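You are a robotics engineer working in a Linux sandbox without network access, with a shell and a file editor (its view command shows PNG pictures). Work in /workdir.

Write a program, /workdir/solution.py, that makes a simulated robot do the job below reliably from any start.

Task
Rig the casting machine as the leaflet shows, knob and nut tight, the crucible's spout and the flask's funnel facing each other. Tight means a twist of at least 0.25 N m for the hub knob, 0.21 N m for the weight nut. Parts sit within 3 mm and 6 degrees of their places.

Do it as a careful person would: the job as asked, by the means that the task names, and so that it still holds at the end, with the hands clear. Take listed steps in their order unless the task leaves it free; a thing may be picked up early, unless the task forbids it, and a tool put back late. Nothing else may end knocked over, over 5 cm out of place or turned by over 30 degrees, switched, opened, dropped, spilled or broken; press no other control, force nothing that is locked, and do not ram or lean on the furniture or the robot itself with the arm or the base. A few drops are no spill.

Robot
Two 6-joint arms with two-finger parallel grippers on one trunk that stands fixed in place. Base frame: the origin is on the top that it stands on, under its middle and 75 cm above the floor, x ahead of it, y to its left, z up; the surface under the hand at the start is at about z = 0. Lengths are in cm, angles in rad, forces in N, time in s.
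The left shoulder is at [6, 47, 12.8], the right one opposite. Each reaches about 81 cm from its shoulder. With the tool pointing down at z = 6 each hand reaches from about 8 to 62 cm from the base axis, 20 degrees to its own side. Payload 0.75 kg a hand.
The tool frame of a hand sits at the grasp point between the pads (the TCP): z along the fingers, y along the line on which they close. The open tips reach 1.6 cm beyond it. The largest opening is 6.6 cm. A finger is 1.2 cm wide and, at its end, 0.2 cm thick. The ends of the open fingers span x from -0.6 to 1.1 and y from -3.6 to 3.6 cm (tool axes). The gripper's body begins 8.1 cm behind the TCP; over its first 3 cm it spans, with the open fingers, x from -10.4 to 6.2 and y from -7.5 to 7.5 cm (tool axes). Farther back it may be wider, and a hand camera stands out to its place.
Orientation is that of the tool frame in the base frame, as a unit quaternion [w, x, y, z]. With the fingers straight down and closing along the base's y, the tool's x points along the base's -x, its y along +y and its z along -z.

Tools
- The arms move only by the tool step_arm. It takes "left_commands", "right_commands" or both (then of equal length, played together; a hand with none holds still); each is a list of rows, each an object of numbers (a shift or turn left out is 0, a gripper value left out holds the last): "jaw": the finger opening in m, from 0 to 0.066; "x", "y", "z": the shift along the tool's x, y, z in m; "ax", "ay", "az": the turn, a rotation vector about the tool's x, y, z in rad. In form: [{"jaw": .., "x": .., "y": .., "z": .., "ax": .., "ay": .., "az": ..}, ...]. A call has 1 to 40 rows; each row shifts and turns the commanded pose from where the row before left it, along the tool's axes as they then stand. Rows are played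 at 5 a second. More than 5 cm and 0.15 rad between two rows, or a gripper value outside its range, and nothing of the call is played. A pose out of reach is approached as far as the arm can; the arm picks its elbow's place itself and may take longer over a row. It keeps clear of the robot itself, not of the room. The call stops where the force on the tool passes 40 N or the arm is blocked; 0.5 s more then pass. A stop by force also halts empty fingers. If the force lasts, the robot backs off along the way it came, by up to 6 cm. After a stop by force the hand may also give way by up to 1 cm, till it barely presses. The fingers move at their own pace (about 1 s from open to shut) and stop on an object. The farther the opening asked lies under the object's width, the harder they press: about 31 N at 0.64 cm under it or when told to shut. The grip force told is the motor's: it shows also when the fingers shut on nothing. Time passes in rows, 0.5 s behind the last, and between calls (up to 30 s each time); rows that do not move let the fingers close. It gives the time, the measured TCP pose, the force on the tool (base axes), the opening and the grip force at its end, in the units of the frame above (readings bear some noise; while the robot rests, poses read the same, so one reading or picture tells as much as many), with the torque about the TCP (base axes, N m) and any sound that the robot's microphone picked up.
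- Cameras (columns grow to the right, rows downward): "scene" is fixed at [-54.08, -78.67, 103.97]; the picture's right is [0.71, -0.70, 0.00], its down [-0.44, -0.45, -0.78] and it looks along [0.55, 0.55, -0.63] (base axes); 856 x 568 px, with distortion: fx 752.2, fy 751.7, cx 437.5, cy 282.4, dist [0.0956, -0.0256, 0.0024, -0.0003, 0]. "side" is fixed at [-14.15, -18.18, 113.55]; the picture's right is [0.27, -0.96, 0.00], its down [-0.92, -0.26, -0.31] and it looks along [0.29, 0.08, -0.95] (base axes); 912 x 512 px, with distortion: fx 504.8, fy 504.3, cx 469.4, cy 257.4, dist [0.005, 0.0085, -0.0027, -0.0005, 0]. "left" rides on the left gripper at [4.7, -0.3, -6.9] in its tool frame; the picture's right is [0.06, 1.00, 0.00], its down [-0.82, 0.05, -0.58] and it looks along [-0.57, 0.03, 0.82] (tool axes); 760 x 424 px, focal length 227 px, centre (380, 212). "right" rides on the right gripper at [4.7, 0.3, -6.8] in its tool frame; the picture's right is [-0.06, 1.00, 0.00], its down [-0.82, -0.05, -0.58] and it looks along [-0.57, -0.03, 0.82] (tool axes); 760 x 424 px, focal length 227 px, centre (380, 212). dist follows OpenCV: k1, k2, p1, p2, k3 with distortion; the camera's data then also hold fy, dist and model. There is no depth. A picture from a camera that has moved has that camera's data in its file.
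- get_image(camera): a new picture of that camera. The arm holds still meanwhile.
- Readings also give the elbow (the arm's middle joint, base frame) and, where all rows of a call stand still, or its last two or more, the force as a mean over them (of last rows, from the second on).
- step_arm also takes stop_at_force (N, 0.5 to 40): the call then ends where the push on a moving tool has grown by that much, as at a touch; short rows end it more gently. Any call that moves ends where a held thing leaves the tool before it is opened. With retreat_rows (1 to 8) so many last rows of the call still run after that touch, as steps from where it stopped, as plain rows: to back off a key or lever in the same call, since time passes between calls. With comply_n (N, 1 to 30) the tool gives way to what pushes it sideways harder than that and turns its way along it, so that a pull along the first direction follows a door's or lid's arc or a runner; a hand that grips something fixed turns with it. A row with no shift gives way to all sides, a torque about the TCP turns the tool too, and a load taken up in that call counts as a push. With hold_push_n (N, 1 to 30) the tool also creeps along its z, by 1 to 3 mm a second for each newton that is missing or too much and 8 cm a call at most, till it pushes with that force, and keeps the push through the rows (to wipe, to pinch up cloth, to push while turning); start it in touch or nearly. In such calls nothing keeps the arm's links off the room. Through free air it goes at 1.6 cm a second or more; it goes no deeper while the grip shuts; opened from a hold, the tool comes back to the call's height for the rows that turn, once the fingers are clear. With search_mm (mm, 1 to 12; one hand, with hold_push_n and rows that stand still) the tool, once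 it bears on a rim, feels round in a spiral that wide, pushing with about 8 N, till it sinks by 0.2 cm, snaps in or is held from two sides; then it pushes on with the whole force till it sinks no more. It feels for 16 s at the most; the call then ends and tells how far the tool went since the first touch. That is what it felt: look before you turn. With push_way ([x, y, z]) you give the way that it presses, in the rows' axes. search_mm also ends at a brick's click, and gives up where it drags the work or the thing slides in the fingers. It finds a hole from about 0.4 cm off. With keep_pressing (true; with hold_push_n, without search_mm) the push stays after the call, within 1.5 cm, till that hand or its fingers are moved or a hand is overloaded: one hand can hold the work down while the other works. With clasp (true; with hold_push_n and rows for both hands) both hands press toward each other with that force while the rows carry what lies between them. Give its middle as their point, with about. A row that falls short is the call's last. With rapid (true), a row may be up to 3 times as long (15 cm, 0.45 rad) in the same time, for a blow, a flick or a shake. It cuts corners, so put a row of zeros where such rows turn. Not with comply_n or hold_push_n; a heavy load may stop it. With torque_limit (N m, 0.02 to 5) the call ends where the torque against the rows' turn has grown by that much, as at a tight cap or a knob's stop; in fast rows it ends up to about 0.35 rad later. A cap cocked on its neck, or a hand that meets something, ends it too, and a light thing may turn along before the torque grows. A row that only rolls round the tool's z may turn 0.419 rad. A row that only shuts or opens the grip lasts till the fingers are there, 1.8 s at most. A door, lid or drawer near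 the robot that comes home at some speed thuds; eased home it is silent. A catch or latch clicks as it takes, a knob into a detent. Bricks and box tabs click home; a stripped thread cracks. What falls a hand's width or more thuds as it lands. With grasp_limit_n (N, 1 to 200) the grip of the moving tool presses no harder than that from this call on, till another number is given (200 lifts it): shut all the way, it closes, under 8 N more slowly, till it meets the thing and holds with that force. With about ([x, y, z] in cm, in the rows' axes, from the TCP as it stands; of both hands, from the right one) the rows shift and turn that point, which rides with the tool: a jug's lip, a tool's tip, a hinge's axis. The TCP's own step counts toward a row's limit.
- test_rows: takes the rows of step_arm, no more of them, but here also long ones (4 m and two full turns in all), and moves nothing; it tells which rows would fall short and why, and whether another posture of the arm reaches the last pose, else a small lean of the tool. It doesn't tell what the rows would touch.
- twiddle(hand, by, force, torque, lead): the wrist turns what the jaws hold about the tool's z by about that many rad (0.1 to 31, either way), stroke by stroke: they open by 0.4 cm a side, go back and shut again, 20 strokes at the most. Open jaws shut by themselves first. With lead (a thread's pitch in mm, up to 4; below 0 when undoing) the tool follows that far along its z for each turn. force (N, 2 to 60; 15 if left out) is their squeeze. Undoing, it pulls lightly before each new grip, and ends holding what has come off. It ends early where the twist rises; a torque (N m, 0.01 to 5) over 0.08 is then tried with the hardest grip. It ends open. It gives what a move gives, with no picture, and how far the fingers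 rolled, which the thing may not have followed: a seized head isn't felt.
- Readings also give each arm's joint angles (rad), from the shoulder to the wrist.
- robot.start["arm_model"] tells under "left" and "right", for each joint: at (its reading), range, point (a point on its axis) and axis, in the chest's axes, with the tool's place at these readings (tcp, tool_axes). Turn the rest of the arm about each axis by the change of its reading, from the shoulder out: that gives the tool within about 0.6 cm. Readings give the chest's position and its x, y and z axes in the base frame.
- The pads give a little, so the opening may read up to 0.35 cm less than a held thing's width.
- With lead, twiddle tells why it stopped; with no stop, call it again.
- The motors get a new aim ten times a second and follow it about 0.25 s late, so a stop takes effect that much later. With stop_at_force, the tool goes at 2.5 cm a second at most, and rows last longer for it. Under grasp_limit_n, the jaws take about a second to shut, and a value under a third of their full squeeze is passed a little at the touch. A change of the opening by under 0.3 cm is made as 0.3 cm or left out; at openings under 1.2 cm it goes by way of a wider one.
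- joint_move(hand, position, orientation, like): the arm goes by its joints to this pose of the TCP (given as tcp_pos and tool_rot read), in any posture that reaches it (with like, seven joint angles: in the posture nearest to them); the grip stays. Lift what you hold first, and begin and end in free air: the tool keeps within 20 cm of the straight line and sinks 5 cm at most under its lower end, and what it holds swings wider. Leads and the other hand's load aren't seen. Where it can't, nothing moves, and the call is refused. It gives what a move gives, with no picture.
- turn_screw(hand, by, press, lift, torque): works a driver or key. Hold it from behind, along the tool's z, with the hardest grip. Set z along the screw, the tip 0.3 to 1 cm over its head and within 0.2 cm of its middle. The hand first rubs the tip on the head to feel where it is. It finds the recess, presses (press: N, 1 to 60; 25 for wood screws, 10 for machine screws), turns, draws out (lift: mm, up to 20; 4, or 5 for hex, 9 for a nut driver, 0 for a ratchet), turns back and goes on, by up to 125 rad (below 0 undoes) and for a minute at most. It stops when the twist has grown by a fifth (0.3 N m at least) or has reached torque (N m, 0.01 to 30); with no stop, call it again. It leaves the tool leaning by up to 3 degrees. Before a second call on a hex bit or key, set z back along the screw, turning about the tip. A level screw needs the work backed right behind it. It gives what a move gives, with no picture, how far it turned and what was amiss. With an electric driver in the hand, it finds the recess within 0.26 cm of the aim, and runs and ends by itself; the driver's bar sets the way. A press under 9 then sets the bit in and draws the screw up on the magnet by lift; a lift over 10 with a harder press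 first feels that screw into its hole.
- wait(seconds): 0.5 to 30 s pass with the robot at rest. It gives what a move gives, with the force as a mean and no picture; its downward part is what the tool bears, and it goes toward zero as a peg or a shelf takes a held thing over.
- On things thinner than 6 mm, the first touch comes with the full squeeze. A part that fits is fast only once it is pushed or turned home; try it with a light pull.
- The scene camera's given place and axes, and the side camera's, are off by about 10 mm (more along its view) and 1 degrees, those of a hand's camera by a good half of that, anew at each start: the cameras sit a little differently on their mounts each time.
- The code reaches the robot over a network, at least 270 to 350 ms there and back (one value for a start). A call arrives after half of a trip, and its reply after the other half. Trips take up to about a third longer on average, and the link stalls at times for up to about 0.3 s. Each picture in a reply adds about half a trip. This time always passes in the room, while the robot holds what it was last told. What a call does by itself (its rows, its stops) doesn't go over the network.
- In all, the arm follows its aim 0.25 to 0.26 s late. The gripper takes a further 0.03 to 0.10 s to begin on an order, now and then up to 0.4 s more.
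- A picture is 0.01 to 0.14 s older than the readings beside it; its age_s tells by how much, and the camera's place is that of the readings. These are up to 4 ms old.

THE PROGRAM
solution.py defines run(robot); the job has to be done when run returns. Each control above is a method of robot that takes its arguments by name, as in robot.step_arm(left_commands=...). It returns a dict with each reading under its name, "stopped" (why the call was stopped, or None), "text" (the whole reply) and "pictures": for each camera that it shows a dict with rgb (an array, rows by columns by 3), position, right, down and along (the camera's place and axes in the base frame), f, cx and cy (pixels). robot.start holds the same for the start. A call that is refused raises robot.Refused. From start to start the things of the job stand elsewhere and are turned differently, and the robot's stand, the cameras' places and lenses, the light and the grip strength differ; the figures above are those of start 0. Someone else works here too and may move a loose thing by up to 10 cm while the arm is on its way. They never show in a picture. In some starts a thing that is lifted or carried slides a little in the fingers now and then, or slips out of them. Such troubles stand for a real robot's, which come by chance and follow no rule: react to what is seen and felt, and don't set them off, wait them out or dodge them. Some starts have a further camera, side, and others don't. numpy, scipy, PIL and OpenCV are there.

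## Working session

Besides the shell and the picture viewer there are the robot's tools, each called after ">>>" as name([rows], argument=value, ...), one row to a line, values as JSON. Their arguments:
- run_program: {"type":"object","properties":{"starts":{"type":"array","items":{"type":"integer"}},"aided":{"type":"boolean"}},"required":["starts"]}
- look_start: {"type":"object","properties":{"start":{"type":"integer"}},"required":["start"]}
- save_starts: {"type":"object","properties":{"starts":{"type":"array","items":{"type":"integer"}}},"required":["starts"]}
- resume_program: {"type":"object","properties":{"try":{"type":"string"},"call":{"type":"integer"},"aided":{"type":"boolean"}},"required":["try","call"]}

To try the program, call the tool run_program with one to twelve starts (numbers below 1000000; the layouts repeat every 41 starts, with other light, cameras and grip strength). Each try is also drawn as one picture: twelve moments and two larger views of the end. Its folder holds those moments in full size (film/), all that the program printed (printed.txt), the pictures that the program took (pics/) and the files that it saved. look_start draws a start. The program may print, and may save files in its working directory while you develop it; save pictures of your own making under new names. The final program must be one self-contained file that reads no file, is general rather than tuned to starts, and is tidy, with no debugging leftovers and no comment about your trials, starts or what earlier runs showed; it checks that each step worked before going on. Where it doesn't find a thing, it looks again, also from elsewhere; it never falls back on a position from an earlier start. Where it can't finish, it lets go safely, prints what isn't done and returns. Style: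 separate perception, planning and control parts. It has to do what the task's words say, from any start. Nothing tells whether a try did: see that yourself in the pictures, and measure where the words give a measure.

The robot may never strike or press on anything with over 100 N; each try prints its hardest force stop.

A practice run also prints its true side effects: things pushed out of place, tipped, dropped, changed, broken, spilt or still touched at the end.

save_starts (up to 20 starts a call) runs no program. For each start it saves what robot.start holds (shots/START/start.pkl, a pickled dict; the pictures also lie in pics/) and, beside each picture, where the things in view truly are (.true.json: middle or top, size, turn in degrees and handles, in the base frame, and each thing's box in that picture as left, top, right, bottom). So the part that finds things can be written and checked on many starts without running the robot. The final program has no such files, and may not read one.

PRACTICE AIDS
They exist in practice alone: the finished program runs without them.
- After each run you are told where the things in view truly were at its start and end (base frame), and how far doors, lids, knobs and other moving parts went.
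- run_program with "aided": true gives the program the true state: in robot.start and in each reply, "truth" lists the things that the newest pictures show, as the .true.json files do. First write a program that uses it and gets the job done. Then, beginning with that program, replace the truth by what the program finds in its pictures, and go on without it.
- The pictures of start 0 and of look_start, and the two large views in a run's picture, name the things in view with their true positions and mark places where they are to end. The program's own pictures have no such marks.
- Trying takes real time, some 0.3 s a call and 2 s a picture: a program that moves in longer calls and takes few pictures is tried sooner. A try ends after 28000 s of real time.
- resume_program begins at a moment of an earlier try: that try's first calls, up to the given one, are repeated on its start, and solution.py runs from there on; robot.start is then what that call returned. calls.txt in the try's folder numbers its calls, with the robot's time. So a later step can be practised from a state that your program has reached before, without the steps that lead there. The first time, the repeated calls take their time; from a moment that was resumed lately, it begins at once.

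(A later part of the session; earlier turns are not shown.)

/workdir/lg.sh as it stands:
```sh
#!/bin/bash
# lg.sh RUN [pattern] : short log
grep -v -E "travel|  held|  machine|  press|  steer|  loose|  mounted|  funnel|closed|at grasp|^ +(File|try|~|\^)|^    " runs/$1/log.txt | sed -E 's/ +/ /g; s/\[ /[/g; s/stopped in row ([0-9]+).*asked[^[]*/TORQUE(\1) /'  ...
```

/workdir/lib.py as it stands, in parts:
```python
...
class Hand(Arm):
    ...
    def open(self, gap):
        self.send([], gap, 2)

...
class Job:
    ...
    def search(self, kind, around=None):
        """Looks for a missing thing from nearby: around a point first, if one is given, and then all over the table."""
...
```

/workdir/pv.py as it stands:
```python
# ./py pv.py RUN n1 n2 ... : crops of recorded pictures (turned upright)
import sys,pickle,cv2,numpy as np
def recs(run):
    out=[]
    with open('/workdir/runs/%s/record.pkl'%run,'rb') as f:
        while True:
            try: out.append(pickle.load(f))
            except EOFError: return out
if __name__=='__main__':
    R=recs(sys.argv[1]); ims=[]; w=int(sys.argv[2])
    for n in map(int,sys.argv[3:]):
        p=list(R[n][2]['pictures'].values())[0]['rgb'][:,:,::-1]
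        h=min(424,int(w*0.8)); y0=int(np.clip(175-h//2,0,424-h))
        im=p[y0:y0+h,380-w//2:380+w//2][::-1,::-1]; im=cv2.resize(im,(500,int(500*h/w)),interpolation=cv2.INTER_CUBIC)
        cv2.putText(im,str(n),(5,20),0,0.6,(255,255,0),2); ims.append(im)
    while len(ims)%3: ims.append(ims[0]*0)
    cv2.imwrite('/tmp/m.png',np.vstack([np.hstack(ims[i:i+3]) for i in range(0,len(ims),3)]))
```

>>> run_program(starts=[1,3,7,8,9,12,13,14], aided=true)

```text
start 1: the program ran to its end; ended at 2019 s after 891 calls; force stops 0; side effects: none; picture: runs/030_start1/film.png
truly, at the start (base frame, cm): casting arm middle [19.5, -11.1, 4.4], turned 63.0 degrees; thick washer middle [26.0, 35.2, 0.4], turned -73.0 degrees; counterweight middle [14.5, 22.8, 0.7], turned 4.0 degrees; counterweight middle [45.9, 21.1, 1.7], turned -7.0 degrees; counterweight middle [24.9, 18.1, 1.7], turned 104.0 degrees; stop rod middle [45.5, 27.0, 6.0], turned -90.0 degrees; flask cradle middle [23.0, -34.8, 1.4], turned -120.0 degrees; plaster flask middle [43.6, -23.1, 2.5], turned -138.0 degrees; crucible carriage middle [46.6, -32.4, 0.9], turned -70.0 degrees; crucible middle [45.6, -12.6, 1.9], turned -52.0 degrees; hub knob middle [32.4, 34.8, 1.1], turned -3.0 degrees; weight nut middle [41.4, 41.0, 0.8], turned -110.0 degrees; flask chock middle [34.5, -28.0, 1.2], turned -90.0 degrees; arm rest middle [23.1, -11.1, 0.6], turned -102.0 degrees; weight board middle [35.5, 23.5, 1.5], turned -90.0 degrees; casting machine leaflet middle [61.9, -3.5, 13.3], turned -90.0 degrees
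truly, at the end (base frame, cm): casting arm middle [37.5, -5.3, 9.9], turned -90.0 degrees; thick washer middle [37.5, -3.5, 7.8], turned -69.0 degrees; counterweight middle [37.6, 8.0, 10.9], turned 169.0 degrees; counterweight middle [37.6, 8.0, 8.1], turned 157.0 degrees; counterweight middle [37.6, 8.0, 9.5], turned 52.0 degrees; stop rod middle [33.9, -8.7, 5.8], turned -14.0 degrees; flask cradle middle [37.6, -17.6, 8.7], turned -90.0 degrees; plaster flask middle [37.6, -17.8, 11.0], turned -90.0 degrees; crucible carriage middle [37.5, -10.6, 8.3], turned 90.0 degrees; crucible middle [37.5, -11.3, 10.1], turned -90.0 degrees; hub knob middle [37.5, -3.5, 9.3], turned 2.0 degrees; weight nut middle [37.6, 8.0, 12.4], turned -105.0 degrees; stepped stick middle [37.0, -56.5, 8.0], turned -90.0 degrees; end knob middle [29.5, -56.5, 2.0], turned -90.0 degrees; stick board middle [33.5, -56.5, 1.0], turned -90.0 degrees; flask chock middle [34.5, -28.0, 1.2], turned -90.0 degrees
The machine is rigged.
calls 891 cpu 52 MB 273

start 3: the program ran to its end; ended at 2139 s after 911 calls; force stops 0; side effects: none; picture: runs/030_start3/film.png
truly, at the start (base frame, cm): casting arm middle [23.5, -11.2, 4.3], turned 96.0 degrees; thick washer middle [45.3, 8.2, 0.4], turned 155.0 degrees; counterweight middle [15.9, 29.1, 0.7], turned 102.0 degrees; counterweight middle [53.7, 21.5, 0.7], turned 81.0 degrees; counterweight middle [33.2, 11.0, 0.7], turned -56.0 degrees; stop rod middle [46.5, 26.7, 6.0], turned -93.0 degrees; flask cradle middle [35.2, -40.4, 1.4], turned -20.0 degrees; plaster flask middle [44.1, -23.3, 2.5], turned -73.0 degrees; crucible carriage middle [13.0, -31.6, 0.9], turned -89.0 degrees; crucible middle [43.4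, -10.5, 1.9], turned -180.0 degrees; hub knob middle [44.6, 36.7, 1.1], turned 81.0 degrees; weight nut middle [23.6, 12.3, 0.8], turned 36.0 degrees; flask chock middle [34.5, -28.0, 1.2], turned -90.0 degrees; arm rest middle [26.8, -5.6, 0.6], turned -69.0 degrees; weight board middle [36.3, 23.7, 1.5], turned -93.0 degrees; casting machine leaflet middle [61.9, -5.0, 13.3], turned -91.0 degrees
truly, at the end (base frame, cm): casting arm middle [37.5, -5.3, 9.9], turned -91.0 degrees; thick washer middle [37.5, -3.5, 7.8], turned -144.0 degrees; counterweight middle [37.7, 8.0, 8.1], turned 23.0 degrees; counterweight middle [37.6, 8.0, 10.9], turned -113.0 degrees; counterweight middle [37.7, 8.0, 9.5], turned -127.0 degrees; stop rod middle [33.9, -8.7, 5.8], turned -32.0 degrees; flask cradle middle [37.3, -17.6, 8.8], turned -91.0 degrees; plaster flask middle [37.3, -17.8, 11.0], turned -91.0 degrees; crucible carriage middle [37.4, -10.6, 8.3], turned 89.0 degrees; crucible middle [37.4, -11.3, 10.2], turned -91.0 degrees; hub knob middle [37.5, -3.5, 9.3], turned 98.0 degrees; weight nut middle [37.6, 8.0, 12.4], turned 162.0 degrees; stepped stick middle [37.0, -56.5, 8.0], turned -90.0 degrees; end knob middle [29.5, -56.5, 2.0], turned -90.0 degrees; stick board middle [33.5, -56.5, 1.0], turned -90.0 degrees; flask chock middle [34.5, -28.0, 1.2], turned -90.0 degrees
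Trouble: the right arm was held up (stopped in row 8 (right hand): the held thing left the tool; the commanded pose is now the measured one)
Trouble: the right arm was held up (stopped in row 11 (right hand): the held thing left the tool; the commanded pose is now the measured one)
Trouble: the right arm was held up (stopped in row 6 (right hand): the held thing left the tool; the commanded pose is now the measured one)
The machine is rigged.
calls 911 cpu 58 MB 273

start 7: the program ran to its end; ended at 743 s after 241 calls; force stops 0; side effects: none; picture: runs/030_start7/film.png
truly, at the start (base frame, cm): casting arm middle [15.2, 16.2, 3.7], turned 83.0 degrees; thick washer middle [62.3, 23.5, 0.4], turned -58.0 degrees; counterweight middle [44.5, 8.3, 0.7], turned 168.0 degrees; counterweight middle [40.3, 40.0, 0.7], turned -142.0 degrees; counterweight middle [36.7, 20.2, 1.7], turned 46.0 degrees; stop rod middle [45.5, 27.0, 6.0], turned -90.0 degrees; flask cradle middle [19.9, -36.1, 1.4], turned -2.0 degrees; plaster flask middle [29.1, -14.9, 2.5], turned -177.0 degrees; crucible carriage middle [43.0, -15.9, 0.9], turned 45.0 degrees; crucible middle [35.2, -38.9, 1.9], turned -157.0 degrees; hub knob middle [25.3, 33.8, 1.1], turned 180.0 degrees; weight nut middle [28.2, 18.4, 1.8], turned 37.0 degrees; flask chock middle [34.5, -28.0, 1.2], turned -90.0 degrees; weight board middle [35.5, 23.5, 1.5], turned -90.0 degrees; arm rest middle [17.1, -1.7, 0.6], turned -99.0 degrees; casting machine leaflet middle [61.9, -3.5, 13.3], turned -90.0 degrees
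truly, at the end (base frame, cm): casting arm middle [37.6, -5.5, 10.0], turned -89.0 degrees; thick washer middle [62.3, 23.5, 0.4], turned -58.0 degrees; counterweight middle [44.5, 8.3, 0.7], turned 168.0 degrees; counterweight middle [40.3, 40.0, 0.7], turned -142.0 degrees; counterweight middle [36.7, 20.2, 1.7], turned 46.0 degrees; stop rod middle [45.5, 27.0, 6.0], turned -90.0 degrees; flask cradle middle [19.9, -36.1, 1.4], turned -2.0 degrees; plaster flask middle [29.1, -14.9, 2.5], turned -177.0 degrees; crucible carriage middle [47.4, -33.8, 0.9], turned 0.0 degrees; crucible middle [35.2, -38.9, 1.9], turned -157.0 degrees; hub knob middle [25.3, 33.8, 1.1], turned 180.0 degrees; weight nut middle [28.2, 18.4, 1.8], turned 37.0 degrees; stepped stick middle [37.0, -56.5, 8.0], turned -90.0 degrees; end knob middle [29.5, -56.5, 2.0], turned -90.0 degrees; stick board middle [33.5, -56.5, 1.0], turned -90.0 degrees; flask chock middle [34.5, -28.0, 1.2], turned -90.0 degrees
Trouble: the washer cannot be reached
Trouble: the washer cannot be reached
Trouble: the washer cannot be reached
Trouble: the washer cannot be reached
Trouble: the washer cannot be reached
Trouble: the washer cannot be reached
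Trouble: the washer cannot be reached
Trouble: the washer cannot be reached
Trouble: the washer cannot be reached
Trouble: the washer cannot be reached
Not mounted: washer, hub knob, weight, weight, weight, weight nut, carriage, cradle, flask, crucible, stop rod
calls 241 cpu 47 MB 264

start 8: the program ran to its end; ended at 2070 s after 890 calls; force stops 0; side effects: none; picture: runs/030_start8/film.png
truly, at the start (base frame, cm): casting arm middle [16.8, -9.6, 4.6], turned 93.0 degrees; thick washer middle [23.2, 15.2, 0.4], turned 166.0 degrees; counterweight middle [40.0, 11.6, 0.7], turned 87.0 degrees; counterweight middle [39.6, 41.0, 0.7], turned -46.0 degrees; counterweight middle [39.3, 24.8, 1.7], turned 179.0 degrees; stop rod middle [40.9, 30.0, 6.0], turned -89.0 degrees; flask cradle middle [41.6, -24.7, 1.4], turned -64.0 degrees; plaster flask middle [39.3, -11.8, 2.5], turned 41.0 degrees; crucible carriage middle [27.5, -13.6, 0.9], turned 73.0 degrees; crucible middle [6.7, -30.8, 1.9], turned 112.0 degrees; hub knob middle [5.0, 13.0, 1.1], turned -47.0 degrees; weight nut middle [56.1, 29.8, 0.8], turned -2.0 degrees; flask chock middle [29.5, -23.0, 1.2], turned -90.0 degrees; weight board middle [30.9, 26.2, 1.5], turned -89.0 degrees; arm rest middle [15.0, -6.1, 0.6], turned -69.0 degrees; casting machine leaflet middle [56.9, 1.5, 13.3], turned -90.0 degrees
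truly, at the end (base frame, cm): casting arm middle [32.5, -0.3, 9.9], turned -90.0 degrees; thick washer middle [32.5, 1.5, 7.8], turned 45.0 degrees; counterweight middle [32.6, 13.0, 10.9], turned 96.0 degrees; counterweight middle [32.6, 13.0, 8.1], turned 20.0 degrees; counterweight middle [32.6, 13.0, 9.5], turned 37.0 degrees; stop rod middle [28.9, -3.7, 5.8], turned -84.0 degrees; flask cradle middle [32.5, -12.6, 8.7], turned 89.0 degrees; plaster flask middle [32.5, -12.9, 11.0], turned -91.0 degrees; crucible carriage middle [32.5, -5.6, 8.3], turned -89.0 degrees; crucible middle [32.5, -6.3, 10.1], turned -90.0 degrees; hub knob middle [32.5, 1.5, 9.3], turned 102.0 degrees; weight nut middle [32.6, 13.0, 12.4], turned -104.0 degrees; stepped stick middle [32.0, -51.5, 8.0], turned -90.0 degrees; end knob middle [24.5, -51.5, 2.0], turned -90.0 degrees; stick board middle [28.5, -51.5, 1.0], turned -90.0 degrees; weight board middle [30.9, 26.3, 1.5], turned -88.0 degrees
Trouble: the right arm has no free way
Trouble: the right arm has no free way
The machine is rigged.
calls 890 cpu 54 MB 256

start 9: the program ran to its end; ended at 2069 s after 926 calls; force stops 0; side effects: none; picture: runs/030_start9/film.png
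truly, at the start (base frame, cm): casting arm middle [28.5, -1.3, 4.5], turned -111.0 degrees; thick washer middle [13.2, 1.9, 0.4], turned -117.0 degrees; counterweight middle [14.7, 23.7, 0.7], turned 170.0 degrees; counterweight middle [32.1, 18.8, 1.7], turned -165.0 degrees; counterweight middle [39.2, 37.5, 0.7], turned 0.0 degrees; stop rod middle [45.5, 27.0, 6.0], turned -90.0 degrees; flask cradle middle [42.6, -15.4, 1.4], turned 79.0 degrees; plaster flask middle [26.5, -26.6, 2.5], turned -160.0 degrees; crucible carriage middle [43.1, -26.6, 0.9], turned -87.0 degrees; crucible middle [14.0, -21.4, 1.9], turned -52.0 degrees; hub knob middle [42.7, 9.7, 1.1], turned -131.0 degrees; weight nut middle [23.3, 35.5, 0.8], turned 44.0 degrees; flask chock middle [34.5, -28.0, 1.2], turned -90.0 degrees; arm rest middle [22.9, -3.5, 0.6], turned -90.0 degrees; weight board middle [35.5, 23.5, 1.5], turned -90.0 degrees; casting machine leaflet middle [59.9, -8.3, 13.3], turned -94.0 degrees
truly, at the end (base frame, cm): casting arm middle [37.5, -5.3, 9.9], turned -90.0 degrees; thick washer middle [37.5, -3.5, 7.8], turned 141.0 degrees; counterweight middle [37.6, 8.0, 10.9], turned -39.0 degrees; counterweight middle [37.6, 8.1, 9.5], turned 173.0 degrees; counterweight middle [37.6, 8.0, 8.1], turned -140.0 degrees; stop rod middle [33.9, -8.7, 5.8], turned -50.0 degrees; flask cradle middle [37.5, -17.6, 8.7], turned 90.0 degrees; plaster flask middle [37.5, -17.8, 11.0], turned -90.0 degrees; crucible carriage middle [37.5, -10.6, 8.3], turned 90.0 degrees; crucible middle [37.5, -9.9, 10.1], turned 94.0 degrees; hub knob middle [37.5, -3.5, 9.3], turned -1.0 degrees; weight nut middle [37.6, 8.0, 12.4], turned 137.0 degrees; stepped stick middle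 [37.0, -56.5, 8.0], turned -90.0 degrees; end knob middle [29.5, -56.5, 2.0], turned -90.0 degrees; stick board middle [33.5, -56.5, 1.0], turned -90.0 degrees; flask chock middle [34.5, -28.0, 1.2], turned -90.0 degrees
Trouble: the right arm was held up (stopped in row 6 (right hand): the held thing left the tool; the commanded pose is now the measured one)
The machine is rigged.
calls 926 cpu 51 MB 264

start 12: the program ran to its end; ended at 2114 s after 925 calls; force stops 0; side effects: none; picture: runs/030_start12/film.png
truly, at the start (base frame, cm): casting arm middle [28.3, 4.2, 4.1], turned 95.0 degrees; thick washer middle [40.3, 23.4, 0.4], turned -42.0 degrees; counterweight middle [19.6, 20.2, 0.7], turned 157.0 degrees; counterweight middle [54.5, 34.7, 0.7], turned 155.0 degrees; counterweight middle [29.3, 37.6, 1.7], turned -100.0 degrees; stop rod middle [45.5, 37.0, 6.0], turned -90.0 degrees; flask cradle middle [47.2, -12.1, 1.4], turned -53.0 degrees; plaster flask middle [39.2, -8.1, 2.5], turned 102.0 degrees; crucible carriage middle [42.4, -23.9, 0.9], turned 149.0 degrees; crucible middle [11.3, -6.3, 1.9], turned -48.0 degrees; hub knob middle [11.4, 33.2, 1.1], turned 125.0 degrees; weight nut middle [38.6, 44.8, 0.8], turned 131.0 degrees; flask chock middle [34.5, -18.0, 1.2], turned -90.0 degrees; arm rest middle [23.0, 6.5, 0.6], turned -90.0 degrees; weight board middle [35.5, 33.5, 1.5], turned -90.0 degrees; casting machine leaflet middle [61.9, 6.5, 13.3], turned -90.0 degrees
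truly, at the end (base frame, cm): casting arm middle [37.5, 4.7, 9.9], turned -90.0 degrees; thick washer middle [37.5, 6.6, 7.8], turned 82.0 degrees; counterweight middle [37.6, 18.0, 9.5], turned -66.0 degrees; counterweight middle [37.6, 18.0, 10.9], turned 130.0 degrees; counterweight middle [37.6, 18.0, 8.1], turned 23.0 degrees; stop rod middle [33.9, 1.3, 5.8], turned -121.0 degrees; flask cradle middle [37.5, -7.7, 8.8], turned -89.0 degrees; plaster flask middle [37.5, -7.9, 11.0], turned -89.0 degrees; crucible carriage middle [37.5, -0.7, 8.3], turned 90.0 degrees; crucible middle [37.5, -1.4, 10.1], turned -90.0 degrees; hub knob middle [37.5, 6.5, 9.3], turned 113.0 degrees; weight nut middle [37.6, 18.0, 12.4], turned -177.0 degrees; stepped stick middle [37.0, -46.5, 8.0], turned -90.0 degrees; end knob middle [29.5, -46.5, 2.0], turned -90.0 degrees; stick board middle [33.5, -46.5, 1.0], turned -90.0 degrees; weight board middle [35.4, 33.5, 1.5], turned -90.0 degrees
Trouble: the right arm was held up (stopped in row 8 (right hand): the held thing left the tool; the commanded pose is now the measured one)
Trouble: the right arm was held up (stopped in row 8 (right hand): the held thing left the tool; the commanded pose is now the measured one)
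The machine is rigged.
calls 925 cpu 59 MB 259

start 13: the program ran to its end; ended at 2056 s after 875 calls; force stops 0; side effects: none; picture: runs/030_start13/film.png
truly, at the start (base frame, cm): casting arm middle [13.6, 3.9, 3.7], turned -102.0 degrees; thick washer middle [40.9, 18.6, 0.4], turned 102.0 degrees; counterweight middle [58.2, 33.3, 1.7], turned 81.0 degrees; counterweight middle [15.8, 33.7, 0.7], turned -50.0 degrees; counterweight middle [42.0, 41.5, 1.7], turned 15.0 degrees; stop rod middle [56.8, 40.3, 6.0], turned -89.0 degrees; flask cradle middle [38.9, -4.9, 1.4], turned 109.0 degrees; plaster flask middle [16.6, -34.4, 2.5], turned -122.0 degrees; crucible carriage middle [18.1, -19.4, 0.9], turned 111.0 degrees; crucible middle [43.5, -15.2, 1.9], turned 3.0 degrees; hub knob middle [34.9, 37.3, 2.1], turned -142.0 degrees; weight nut middle [52.1, 33.9, 1.8], turned 159.0 degrees; flask chock middle [34.5, -18.0, 1.2], turned -90.0 degrees; arm rest middle [23.0, 6.5, 0.6], turned -90.0 degrees; casting machine leaflet middle [60.9, 6.1, 13.3], turned -88.0 degrees; weight board middle [46.9, 36.7, 1.5], turned -89.0 degrees
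truly, at the end (base frame, cm): casting arm middle [37.5, 4.7, 9.9], turned -90.0 degrees; thick washer middle [37.5, 6.5, 7.8], turned -36.0 degrees; counterweight middle [37.6, 18.0, 10.9], turned -114.0 degrees; counterweight middle [37.5, 18.0, 9.5], turned -138.0 degrees; counterweight middle [37.6, 18.0, 8.1], turned -98.0 degrees; stop rod middle [33.9, 1.3, 5.8], turned -30.0 degrees; flask cradle middle [37.5, -7.7, 8.8], turned 90.0 degrees; plaster flask middle [37.5, -7.8, 11.0], turned -90.0 degrees; crucible carriage middle [37.4, -0.7, 8.3], turned -91.0 degrees; crucible middle [37.4, -1.3, 10.2], turned -90.0 degrees; hub knob middle [37.5, 6.5, 9.3], turned 94.0 degrees; weight nut middle [37.5, 18.0, 12.4], turned 106.0 degrees; stepped stick middle [37.0, -46.5, 8.0], turned -90.0 degrees; end knob middle [29.5, -46.5, 2.0], turned -90.0 degrees; stick board middle [33.5, -46.5, 1.0], turned -90.0 degrees; weight board middle [46.8, 36.7, 1.5], turned -89.0 degrees
Trouble: the fingers do not get down to the casting arm
Trouble: the left arm has no free way
Trouble: the fingers do not get down to the weight
The machine is rigged.
calls 875 cpu 50 MB 272

start 14: the program ran to its end; ended at 2339 s after 1023 calls; force stops 0; side effects: none; picture: runs/030_start14/film.png
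truly, at the start (base frame, cm): casting arm middle [20.2, -11.7, 4.8], turned 97.0 degrees; thick washer middle [38.4, 35.0, 0.4], turned -158.0 degrees; counterweight middle [41.1, 3.3, 1.5], turned -89.0 degrees; counterweight middle [49.8, 36.0, 0.7], turned 113.0 degrees; counterweight middle [55.2, 21.5, 0.7], turned -167.0 degrees; stop rod middle [42.0, 26.2, 6.0], turned -89.0 degrees; flask cradle middle [22.3, -34.2, 1.4], turned -165.0 degrees; plaster flask middle [30.7, -14.8, 2.5], turned 101.0 degrees; crucible carriage middle [36.4, -37.9, 0.9], turned 32.0 degrees; crucible middle [39.2, -16.1, 1.9], turned -76.0 degrees; hub knob middle [9.1, -0.8, 1.1], turned 9.0 degrees; weight nut middle [44.4, 9.1, 0.8], turned -170.0 degrees; flask chock middle [34.5, -28.0, 1.2], turned -90.0 degrees; arm rest middle [22.2, -3.1, 0.6], turned -88.0 degrees; weight board middle [32.1, 22.4, 1.5], turned -89.0 degrees; casting machine leaflet middle [60.7, -6.8, 13.3], turned -92.0 degrees
truly, at the end (base frame, cm): casting arm middle [37.5, -5.3, 9.9], turned -89.0 degrees; thick washer middle [37.5, -3.5, 7.8], turned -52.0 degrees; counterweight middle [37.4, 8.0, 9.5], turned -156.0 degrees; counterweight middle [37.3, 7.9, 8.1], turned -150.0 degrees; counterweight middle [37.3, 8.0, 10.9], turned 37.0 degrees; stop rod middle [33.9, -8.7, 5.8], turned -38.0 degrees; flask cradle middle [37.6, -17.7, 8.8], turned -89.0 degrees; plaster flask middle [37.6, -17.9, 11.0], turned -89.0 degrees; crucible carriage middle [37.6, -10.7, 8.3], turned -89.0 degrees; crucible middle [37.6, -11.4, 10.2], turned -89.0 degrees; hub knob middle [37.5, -3.5, 9.3], turned 88.0 degrees; weight nut middle [37.3, 8.0, 12.4], turned 81.0 degrees; stepped stick middle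 [37.0, -56.5, 8.0], turned -90.0 degrees; end knob middle [29.5, -56.5, 2.0], turned -90.0 degrees; stick board middle [33.5, -56.5, 1.0], turned -90.0 degrees; flask chock middle [34.5, -28.0, 1.2], turned -90.0 degrees
Trouble: the right arm was held up (stopped in row 11 (right hand): the held thing left the tool; the commanded pose is now the measured one)
Trouble: the right arm was held up (stopped in row 4 (right hand): the held thing left the tool; the commanded pose is now the measured one)
Trouble: the right arm was held up (stopped in row 11 (right hand): the held thing left the tool; the commanded pose is now the measured one)
The machine is rigged.
calls 1023 cpu 61 MB 289
```

```bash
cd /workdir
for s in 3 9 12 14; do echo "#### $s"; ./lg.sh 030_start$s 210 | grep -B3 -A7 TROUBLE | grep -v -E "twist|regrip|wobble" | sed -E 's/; the commanded pose is now the measured one//' | cut -c1-190; done | head -150
```

```text
#### 3
[596] placed weight nut [-0. 0. 1.5 -2.9 -2.2 -0. ] ('truth', [37.6, 8.0, 12.4], 162.0, 0)
[596] ===== carriage : carriage cost 3.3 (1, 2, 0) 3.141592653589793 None [13.49 -31.63 -0.14] tilt 0.00
[604] TROUBLE the right arm was held up (stopped in row 8 (right hand): the held thing left the tool) ['gap 6.58/0 F [0.2 0.1 -0.2] Tz -0.01 j5 0.00', 'gap 2.45/0 F [
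[608] lost carriage
[616] search carriage [13.56 -31.43 3.43] [(array([13.66, -31.6 , -0.08]), '0.00', ('truth', [13.2, -31.7, 0.9], -91.0, 0))]
[616] ===== carriage : carriage cost 4.3 (1, 2, 0) 3.141592653589793 None [13.66 -31.6 -0.08] tilt 0.00
[625] TROUBLE the right arm was held up (stopped in row 11 (right hand): the held thing left the tool) ['gap 6.58/0 F [0.2 0.1 -0.2] Tz -0.01 j5 0.00', 'gap 3.33/0 F 
[629] lost carriage
[637] search carriage [14.81 -30.53 26.62] [(array([13.75, -31.37, -0.1 ]), '0.00', ('truth', [13.2, -31.4, 0.9], -92.0, 0))]
[637] ===== carriage : carriage cost 4.7 (1, 4, 18) 0.0 None [13.75 -31.37 -0.1 ] tilt 0.00
[650] hover [-0.4 0.5 -6.5 0.3 0.6 0.2] gap 4.74/33 F [0.5 0.1 -0.8] Tz 0.05 j5 -1.80
[652] hover [1.2 0.3 0.8 0.3 0.2 0.2] gap 4.74/33 F [0.5 0.4 -0.9] Tz 0.00 j5 -1.80
[673] entered [-0.4 0.3 -3.9 -1.3 -0.6 0.3] gap 4.74/32 F [-0.9 -1. -1. ] Tz -0.01 j5 -1.80
[676] lowered [0.4 0.4 -0.8 -0.4 -0. 0.2] gap 4.74/33 F [-4.4 -1.8 7.2] Tz -0.10 j5 -1.80
[680] placed carriage [0.3 0.1 -0.2 -1.5 -0.2 0.5] ('truth', [37.4, -10.6, 8.3], 90.0, 0)
[680] ===== cradle : cradle cost 0.0 (1, 0, 0) 3.141592653589793 None [35.78 -40.37 -0.1 ] tilt 0.00
[689] TROUBLE the right arm was held up (stopped in row 6 (right hand): the held thing left the tool) ['gap 6.58/0 F [0.2 0.1 -0.2] Tz -0.01 j5 0.00', 'gap 0.00/0 F [
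[693] lost cradle
[703] search cradle [35.61 -40.3 15.71] [(array([37.8 , -37.57, -0.11]), '0.00', ('truth', [37.2, -37.6, 1.4], 38.0, 0))]
[705] placed carriage [0.3 0.3 -0.2 -0.7 -0.2 0.6] ('truth', [37.4, -10.6, 8.3], 90.0, 0)
[705] ===== cradle : cradle cost 0.2 (1, 0, 12) 0.0 None [37.8 -37.57 -0.11] tilt 0.00
[719] hover [-0.7 1.5 -6.6 0.1 0. 0.6] gap 5.17/33 F [0.2 0.3 -1.8] Tz 0.01 j5 -0.78
[721] hover [-0.5 -1. 0.4 0. -0.2 0. ] gap 5.17/33 F [0.2 -0.3 -1.7] Tz 0.03 j5 -0.79
[747] entered [-0.2 -0.6 -4.3 -0.9 0.5 0.1] gap 5.17/33 F [-0.8 -0.8 -2.2] Tz 0.02 j5 -0.79
#### 9
[627] placed weight nut [-0.5 -0.5 2.1 0.8 -1.7 -0. ] ('truth', [37.6, 8.0, 12.4], 137.0, 0)
[627] ===== carriage : carriage cost 4.2 (1, 0, 12) 0.0 None [43.67 -26.71 -0.14] tilt 0.00
[635] TROUBLE the right arm was held up (stopped in row 6 (right hand): the held thing left the tool) ['gap 6.60/0 F [0.2 -0.1 -1.1] Tz 0.01 j5 0.21', 'gap 0.38/0 F [
[639] lost carriage
[647] search carriage [43.68 -26.67 3.58] [(array([43.52, -26.73, -0.11]), '0.00', ('truth', [43.0, -26.6, 0.9], -86.0, 0))]
[647] ===== carriage : carriage cost 4.4 (1, 0, 12) 0.0 None [43.52 -26.73 -0.11] tilt 0.00
[661] hover [1.5 1.1 -5.1 0.6 -0.4 0.4] gap 4.75/22 F [-0.5 -0.8 -1.8] Tz 0.01 j5 -0.74
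[663] hover [-1.7 -0.6 -2.3 -0.3 0.4 0. ] gap 4.75/22 F [0.4 0.2 -0.6] Tz 0.02 j5 -0.75
[702] entered [-0.6 -0.2 -4.1 -1. 0.5 -0. ] gap 4.75/22 F [-0.5 -0.4 -1.4] Tz 0.00 j5 -0.74
[705] lowered [0.2 0.9 -0.4 0.8 -0.4 -0.2] gap 4.75/22 F [-1.2 -3.2 6.4] Tz 0.02 j5 -0.74
#### 12
[36] missing []
[36] rescue flask 73.3 4.0 flask
[36] ===== casting arm : flask cost 4.0 (1, 0, 0) None [22.5 -18.5 2.49] [39.36 -7.69 2.47] tilt 0.01
[45] TROUBLE the right arm was held up (stopped in row 8 (right hand): the held thing left the tool) ['gap 6.59/0 F [-0.1 -0.4 -1.4] Tz 0.00 j5 0.09', 'gap 0.00/18 F 
[49] lost flask
[57] search flask [35.18 -10.51 11.79] [(array([35.93, -12.3 , 2.54]), '0.00', ('truth', [35.7, -12.7, 2.5], 87.0, 27))]
[57] rescue flask 16.1 4.4 flask
[57] ===== casting arm : flask cost 4.4 (1, 0, 12) None [22.5 -18.5 2.49] [35.93 -12.3 2.54] tilt 0.00
[64] TROUBLE the right arm was held up (stopped in row 8 (right hand): the held thing left the tool) ['gap 6.59/0 F [-0.1 -0.4 -1.4] Tz 0.00 j5 0.09', 'gap 1.64/0 F [
[68] lost flask
[78] search flask [36.16 -12.43 5.79] [(array([36.12, -12.13, 2.51]), '0.00', ('truth', [35.9, -12.5, 2.5], 87.0, 17))]
[78] rescue flask 16.1 5.2 flask
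[78] ===== casting arm : flask cost 5.2 (1, 1, 0) None [22.5 -18.5 2.49] [36.12 -12.13 2.51] tilt 0.00
[95] ===== casting arm : casting arm cost 8.4 (0, 0, 12) 0.0 None [29.8 2.85 0.59] tilt 0.34
[109] hover [0.2 -2.2 -2.3 -0.3 -0.1 -0.2] gap 3.59/22 F [0.6 -0.7 -3.5] Tz -0.04 j5 2.48
[139] entered [-0.1 -0.1 -5. 1.7 0.4 0. ] gap 3.59/23 F [-2.4 3.5 -5.3] Tz -0.03 j5 2.48
#### 14
[54] ===== casting arm : crucible cost 4.0 (1, 0, 0) None [50. -38.5 0. ] [38.96 -15.59 -0.11] tilt 0.01
[72] rescue flask 6.8 4.0 flask
[72] ===== casting arm : flask cost 4.0 (1, 0, 0) None [27.5 -43.5 2.49] [30.6 -14.91 2.4 ] tilt 0.01
[81] TROUBLE the right arm was held up (stopped in row 11 (right hand): the held thing left the tool) ['gap 6.60/0 F [-1.2 -0. -1. ] Tz -0.02 j5 0.08', 'gap 0.17/0 F 
[85] lost flask
[93] search flask [29.49 -25.98 11.41] [(array([29.86, -22.56, 2.49]), '0.00', ('truth', [30.0, -22.4, 2.5], 79.0, 0))]
[93] ===== casting arm : casting arm cost 1.3 (1, 0, 0) 0.0 None [20.41 -13.8 1.23] tilt 0.07
[105] hover [0.6 -1.8 -7.6 -0. 0.3 0.1] gap 3.56/33 F [0.2 -0.1 -3.8] Tz 0.01 j5 2.47
[107] hover [1.4 2.1 2.7 0.6 -0.5 0.4] gap 3.56/33 F [-1.5 -2.1 -4.7] Tz 0.02 j5 2.47
[118] touched [0.7 1.4 -0.2 -0.3 -0.3 -0.4] gap 3.56/33 F [-0. -0.6 -1.2] Tz 0.00 j5 2.47
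[121] entered [0.8 0.9 -0.5 -0.3 0.1 -0.6] gap 3.56/33 F [-0.1 -0.4 0.2] Tz 0.02 j5 2.47
--
[736] lowered [-0.2 0.2 -0.5 -1.2 -0.2 0.2] gap 4.75/32 F [-1.2 -2.2 8.1] Tz 0.00 j5 2.41
[740] placed carriage [-0.5 -0.4 -0.2 -1.3 -0.3 0.1] ('truth', [37.5, -10.8, 8.3], -89.0, 0)
[740] ===== cradle : cradle cost 0.0 (1, 0, 0) 3.141592653589793 None [22.13 -34.28 -0.11] tilt 0.00
[749] TROUBLE the right arm was held up (stopped in row 4 (right hand): the held thing left the tool) ['gap 6.60/0 F [0.2 -0.3 -0.8] Tz 0.01 j5 0.07', 'gap 0.59/0 F [
[753] lost cradle
[761] search cradle [21.98 -34.21 10.28] [(array([21.95, -34.33, -0.04]), '0.00', ('truth', [22.1, -34.3, 1.4], -165.0, 0))]
[763] placed carriage [-0.4 -0.6 -0.4 -1.5 -0.7 0. ] ('truth', [37.5, -10.8, 8.3], -89.0, 0)
[763] ===== cradle : cradle cost 2.0 (1, 0, 0) 3.141592653589793 None [21.95 -34.33 -0.04] tilt 0.00
[772] TROUBLE the right arm was held up (stopped in row 11 (right hand): the held thing left the tool) ['gap 6.60/0 F [0.2 -0.3 -0.8] Tz 0.01 j5 0.07', 'gap 1.32/0 F 
[776] lost cradle
[786] search cradle [25.41 -30.66 18.43] [(array([22.69, -33.41, -0.03]), '0.00', ('truth', [22.9, -33.3, 1.4], -159.0, 0))]
[789] placed carriage [-0.3 -0.6 0.3 -1.5 0.1 0.1] ('truth', [37.5, -10.8, 8.3], -89.0, 0)
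[789] ===== cradle : cradle cost 3.2 (1, 2, 0) 3.141592653589793 None [22.69 -33.41 -0.03] tilt 0.00
[802] hover [-0.2 0.7 -6.8 0. 0.2 0.3] gap 5.18/34 F [0.2 0.1 -1.5] Tz 0.03 j5 -0.72
[804] hover [0.2 0.6 0.2 0.3 -0.1 -0.1] gap 5.18/32 F [-0.2 -0.3 -1.9] Tz 0.02 j5 -0.73
[847] entered [0.5 0.3 -4. -0.5 0.1 0.3] gap 5.18/33 F [-0.7 -1.6 -1.4] Tz -0.01 j5 -0.72
```

```bash
cd /workdir && cat > tr.py <<'E'
# ./py tr.py RUN name a b side: truth of a thing and the tool, call by call
import sys,numpy as np
from pv import recs
R=recs(sys.argv[1]); name=sys.argv[2]; side=sys.argv[5]
for n in range(int(sys.argv[3]),int(sys.argv[4])+1):
    c,kw,r=R[n]
    T=[(t['centre'],t['yaw'],t.get('tilt')) for t in r.get('truth') or [] if name in t['name']]
    print(n,c[:4],len(kw.get(side+'_commands',[])),'t %.1f'%r.get('clock',-1),r.get(side+'_tcp_pos'),r.get(side+'_finger_gap'),r.get(side+'_finger_force'),T,(r.get('stopped') or '')[:30], [l for l in r['text'].split('\n') if 'sound' in l or 'heard' in l])
E
./py tr.py 030_start3 carriage 600 605 right;./py tr.py 030_start3 carriage 621 626 right; ./py tr.py 030_start3 cradle 685 690 right; ./py tr.py 030_start12 "plaster" 41 46 right;  ./py tr.py 030_start14 "cradle" 745 750 right; grep -E "^\[(60[0-4]|62[1-5])\]" runs/030_start3/log.txt | cut -c1-170
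```

```text
600 step 12 t 1450.9 [13.36, -30.72, 4.88] 5.95 0.0 [([13.0, -31.6, 0.9], -89.0, 0)]  []
601 get_ 0 t -1.0 None None None [([13.0, -31.6, 0.9], -89.0, 0)]  []
602 step 12 t 1454.7 [13.25, -31.37, 2.26] 5.95 0.2 [([13.0, -31.6, 0.9], -89.0, 0)]  []
603 step 3 t 1456.3 [13.29, -31.4, 2.24] 4.74 32.7 [([13.0, -31.6, 0.9], -89.0, 0)]  []
604 step 9 t 1458.4 [13.21, -31.52, 5.18] 2.45 0.0 [([13.2, -31.7, 0.9], -91.0, 0)] stopped in row 8 (right hand): []
605 step 3 t 1459.9 [13.29, -31.35, 5.3] 0.0 22.3 [([13.2, -31.7, 0.9], -91.0, 0)]  []
621 step 12 t 1501.2 [13.41, -31.54, 2.11] 6.0 0.0 [([13.2, -31.7, 0.9], -91.0, 0)]  []
622 step 3 t 1503.0 [13.42, -31.54, 2.08] 4.74 32.8 [([13.2, -31.7, 0.9], -91.0, 0)]  []
623 step 9 t 1505.8 [13.39, -31.67, 5.03] 4.74 32.5 [([13.1, -31.8, 3.9], -91.0, 0)]  []
624 get_ 0 t -1.0 None None None [([13.1, -31.8, 3.9], -91.0, 0)]  []
625 step 32 t 1509.5 [14.47, -30.67, 28.3] 3.33 0.0 [([13.2, -31.4, 0.9], -92.0, 0)] stopped in row 11 (right hand) ['heard: thud']
626 step 3 t 1511.0 [14.53, -30.63, 28.31] 0.0 25.5 [([13.2, -31.4, 0.9], -92.0, 0)]  []
685 step 12 t 1643.1 [34.98, -40.4, 2.21] 6.44 0.2 [([35.2, -40.4, 1.4], -20.0, 0)]  []
686 step 3 t 1645.0 [34.92, -40.3, 2.2] 5.17 32.8 [([35.2, -40.3, 1.4], -20.0, 0)]  []
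687 step 9 t 1647.7 [34.69, -40.22, 4.97] 5.17 32.5 [([35.0, -40.2, 4.1], -20.0, 1)]  []
688 get_ 0 t -1.0 None None None [([35.0, -40.2, 4.1], -20.0, 1)]  []
689 step 26 t 1650.4 [34.57, -40.4, 17.42] 0.0 0.0 [([37.2, -37.6, 1.4], 38.0, 0)] stopped in row 6 (right hand): []
690 step 3 t 1651.8 [34.63, -40.36, 17.59] 0.0 25.9 [([37.2, -37.6, 1.4], 38.0, 0)]  []
41 step 14 t 124.4 [39.43, -8.03, 3.66] 6.2 0.1 [([39.2, -8.1, 2.5], 102.0, 0)]  []
42 step 3 t 126.2 [39.32, -8.14, 3.43] 4.95 23.1 [([39.1, -8.1, 2.5], 102.0, 0)]  []
43 step 9 t 128.8 [39.15, -8.31, 5.73] 4.95 23.2 [([38.9, -8.4, 4.8], 102.0, 1)]  []
44 get_ 0 t -1.0 None None None [([38.9, -8.4, 4.8], 102.0, 1)]  []
45 step 28 t 132.3 [35.41, -10.93, 12.58] 0.0 17.9 [([35.7, -12.7, 2.5], 87.0, 27)] stopped in row 8 (right hand): []
46 step 3 t 133.7 [35.44, -10.91, 12.7] 0.0 17.6 [([35.7, -12.7, 2.5], 87.0, 27)]  []
745 step 13 t 1750.5 [22.35, -33.94, 2.26] 6.44 0.0 [([22.3, -34.2, 1.4], -165.0, 0)]  []
746 step 3 t 1752.3 [22.37, -33.93, 2.21] 5.18 33.1 [([22.3, -34.2, 1.4], -165.0, 0)]  []
747 step 9 t 1755.0 [22.22, -33.87, 5.05] 5.18 32.8 [([22.2, -34.2, 4.0], -165.0, 0)]  []
748 get_ 0 t -1.0 None None None [([22.2, -34.2, 4.0], -165.0, 0)]  []
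749 step 27 t 1757.2 [22.07, -33.72, 12.31] 0.59 0.2 [([22.1, -34.3, 1.4], -165.0, 0)] stopped in row 4 (right hand): []
750 step 3 t 1758.7 [22.12, -33.68, 12.34] 0.0 22.6 [([22.1, -34.3, 1.4], -165.0, 0)]  []
[601]   loose carriage sup 0.72 cov 0.96 n 460 [ 0.1 -0.3  0.  -0.6 -0.1 -0.2]
[602] at grasp [-0.5  0.7  1.7 -0.   0.2  0.3] gap 5.95/0 F [0.1 0.6 0.7] Tz 0.02 j5 -0.24
[603] closed gap 4.74/33 F [0.2 0.6 4.6] Tz -0.04 j5 -0.23
[604] TROUBLE the right arm was held up (stopped in row 8 (right hand): the held thing left the tool; the commanded pose is now the measured one) ['gap 6.58/0 F [ 0.2  0.
[621] at grasp [-0.2 -0.5  0.  -0.3  0.1 -0.4] gap 6.00/0 F [-0.   0.4  0.9] Tz -0.03 j5 -0.22
[622] closed gap 4.74/33 F [0.6 0.5 4.6] Tz -0.02 j5 -0.22
[624]   held sup 0.62 n 430 [-0.1  0.1  0.1 -1.5 -2.4 -0.7] moved 0.63 n 483 [ 0.   0.1 -0.  -1.7 -1.5 -0.6]
[624] travel 28 risk 0.78 [37.8  -9.86 12.93]
[625] TROUBLE the right arm was held up (stopped in row 11 (right hand): the held thing left the tool; the commanded pose is now the measured one) ['gap 6.58/0 F [ 0.2  0
```

```bash
cd /workdir && for d in runs/0{1[4-9],2[0-9],30}_*; do [ -f $d/log.txt ] && awk -v d=$d '/=====/{c=$0} /left the tool|do not hold|does not show in/{print d, substr(c,1,60), "||", substr($0,1,90)}' $d/log.txt; done | sed -E 's/ +/ /g' | cut -c1-200; echo; for d in runs/0{26,30}_*; do awk -v d=$d '/=====/{c=$0} /held sup/{ print d, substr(c,1,50), $0}' $d/log.txt; done > /tmp/held.txt; python3 - <<'E'
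import re,numpy as np
prev=None
for l in open('/tmp/held.txt'):
    m=re.search(r'held sup ([\d.]+) n (\d+) \[(.*?)\] moved ([\d.]+) n (\d+) \[(.*?)\]',l)
    s,n,a,s2,n2,b=m.groups(); b=np.array(list(map(float,b.split()))); 
    if (float(s2)-.35)*int(n2)>(float(s)-.35)*int(n)+0.13*int(n)+3 and (np.abs(b[:3]).max()>1.5): print(l[5:17],re.sub(r' +',' ',l[17:].split('cost')[0]),re.search(r'\[(\d+)\]   held',l).group(1),s,s2,b)
E
```

```text
runs/025_start11 [646] ===== carriage cost 2.5 (1, 2, 0) 0.0 None [ 11.93 -14 || <run_path>.Trouble: the right arm was held up (stopped in row 13 (right hand): the held th
runs/026_start3 [749] ===== washer : washer cost 1.4 (1, 0, 9) 3.92699081698 || [756] TROUBLE the fingers do not hold the washer squarely ['gap 6.56/0 F [-1.3 0.1 -1.7] 
runs/026_start3 [770] ===== washer : washer cost 1.5 (1, 0, 8) 4.18879020478 || [776] TROUBLE the fingers do not hold the washer squarely ['gap 6.56/0 F [-1.3 0.1 -1.7] 
runs/028_start1 [207] ===== washer : washer cost 3.6 (0, 2, 14) 5.7595865315 || [217] TROUBLE the left arm was held up (stopped in row 40 (left hand): the held thing left
runs/029_start11 [49] ===== casting arm : casting arm cost 2.4 (1, 2, 0) 0.0 || [169] TROUBLE the right arm was held up (stopped in row 7 (right hand): the held thing lef
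runs/030_start12 [36] ===== casting arm : flask cost 4.0 (1, 0, 0) None [ 22. || [45] TROUBLE the right arm was held up (stopped in row 8 (right hand): the held thing left
runs/030_start12 [57] ===== casting arm : flask cost 4.4 (1, 0, 12) None [ 22 || [64] TROUBLE the right arm was held up (stopped in row 8 (right hand): the held thing left
runs/030_start14 [72] ===== casting arm : flask cost 4.0 (1, 0, 0) None [ 27. || [81] TROUBLE the right arm was held up (stopped in row 11 (right hand): the held thing lef
runs/030_start14 [740] ===== cradle : cradle cost 0.0 (1, 0, 0) 3.14159265358 || [749] TROUBLE the right arm was held up (stopped in row 4 (right hand): the held thing lef
runs/030_start14 [763] ===== cradle : cradle cost 2.0 (1, 0, 0) 3.14159265358 || [772] TROUBLE the right arm was held up (stopped in row 11 (right hand): the held thing le
runs/030_start3 [596] ===== carriage : carriage cost 3.3 (1, 2, 0) 3.1415926 || [604] TROUBLE the right arm was held up (stopped in row 8 (right hand): the held thing lef
runs/030_start3 [616] ===== carriage : carriage cost 4.3 (1, 2, 0) 3.1415926 || [625] TROUBLE the right arm was held up (stopped in row 11 (right hand): the held thing le
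runs/030_start3 [680] ===== cradle : cradle cost 0.0 (1, 0, 0) 3.14159265358 || [689] TROUBLE the right arm was held up (stopped in row 6 (right hand): the held thing lef
runs/030_start9 [627] ===== carriage : carriage cost 4.2 (1, 0, 12) 0.0 None || [635] TROUBLE the right arm was held up (stopped in row 6 (right hand): the held thing lef

026_start0 [ 396] ===== weight : weight  449 0.17 0.57 [ 3.4 -0.3 -1.6 -0.   2.1  0.6]
026_start10  [781] ===== crucible : crucible  823 0.19 0.60 [ 0.2  0.  -5.1 -0.1  0.7 -0.4]
026_start11  [36] ===== casting arm : crucible  46 0.38 0.72 [ 1.1  0.2 -2.9 -0.3  2.  -1.4]
026_start11  [194] ===== hub knob : hub knob  204 0.34 0.56 [ 0.7 -0.1  2.5  0.2  1.8  0. ]
026_start3 [ 89] ===== washer : washer  742 0.50 0.79 [-2.1  0.4  3.8 -0.1 -2.3  0.1]
026_start4 [ 256] ===== casting arm : casting arm  303 0.50 0.77 [ 1.1 -0.1 -2.4  0.3  3.9 -0. ]
026_start4 [ 330] ===== washer : washer  346 0.38 0.59 [ 1.4 -0.3 -2.2 -0.1 -0.1  0.2]
026_start5 [ 341] ===== weight : weight  349 0.47 0.64 [-2.5  0.1  0.3 -0.2 -1.3  0. ]
026_start5 [ 390] ===== weight : weight  398 0.48 0.67 [-2.6  0.4  0.5  0.8 -1.5  0.6]
026_start5 [ 565] ===== carriage : carriage  576 0.25 0.67 [-1.1 -0.2  4.9 -0.7 -2.7 -0.4]
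026_start5 [ 748] ===== crucible : crucible  802 0.41 0.57 [ 2.9 -0.6 -2.   1.   4.8  0.4]
030_start1 [ 53] ===== casting arm : casting arm  63 0.62 0.78 [-0.  -0.   2.7  0.5  0.3  0.1]
030_start1 [ 138] ===== washer : washer  181 0.52 0.79 [ -2.8  -0.   -0.8  -0.4 -16.6  -0.5]
030_start1 [ 314] ===== weight : weight  326 0.32 0.64 [-0.5  0.2  6.7 -1.  -7.9 -0.2]
030_start1 [ 386] ===== weight : weight  394 0.52 0.68 [-2.4 -0.1 -1.2  0.9  3.4  0.1]
030_start1 [ 782] ===== crucible : crucible  824 0.28 0.67 [-0.   0.2 -3.2 -0.3  0.1  0. ]
030_start12  [95] ===== casting arm : casting arm  145 0.38 0.85 [-0.7  0.1 -3.1 -0.2 -5.7 -0.2]
030_start14  [54] ===== casting arm : crucible  65 0.25 0.61 [ 0.2 -0.1 -4.8  0.2 -0.4  0.2]
030_start14  [588] ===== weight nut : weight nut  598 0.19 0.66 [-1.7 -0.1 -0.8  0.4  3.3  0. ]
030_start14  [789] ===== cradle : cradle  800 0.62 0.76 [-0.5 -0.   2.4  0.   0.3  0. ]
030_start14  [905] ===== crucible : crucible  952 0.22 0.67 [-0.5  0.  -3.1 -0.  -0.5  0.2]
030_start3 [ 420] ===== weight : weight  431 0.32 0.78 [-1.2 -0.3  3.8 -0.   1.1 -0. ]
030_start7 [ 113] ===== casting arm : casting arm  157 0.28 0.80 [ 0.3 -0.1 -3.6  0.1  6.4 -0.1]
030_start9 [ 53] ===== casting arm : casting arm  107 0.17 0.87 [ 0.2 -0.1 -3.6 -0.2 -6.5  0.1]
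030_start9 [ 119] ===== washer : washer  163 0.54 0.73 [ -1.1  -0.1  -1.8   0.1 -15.5   0.2]
030_start9 [ 814] ===== crucible : crucible  862 0.40 0.64 [ 1.2  0.4 -3.4 -0.7  0.8 -0.9]
```

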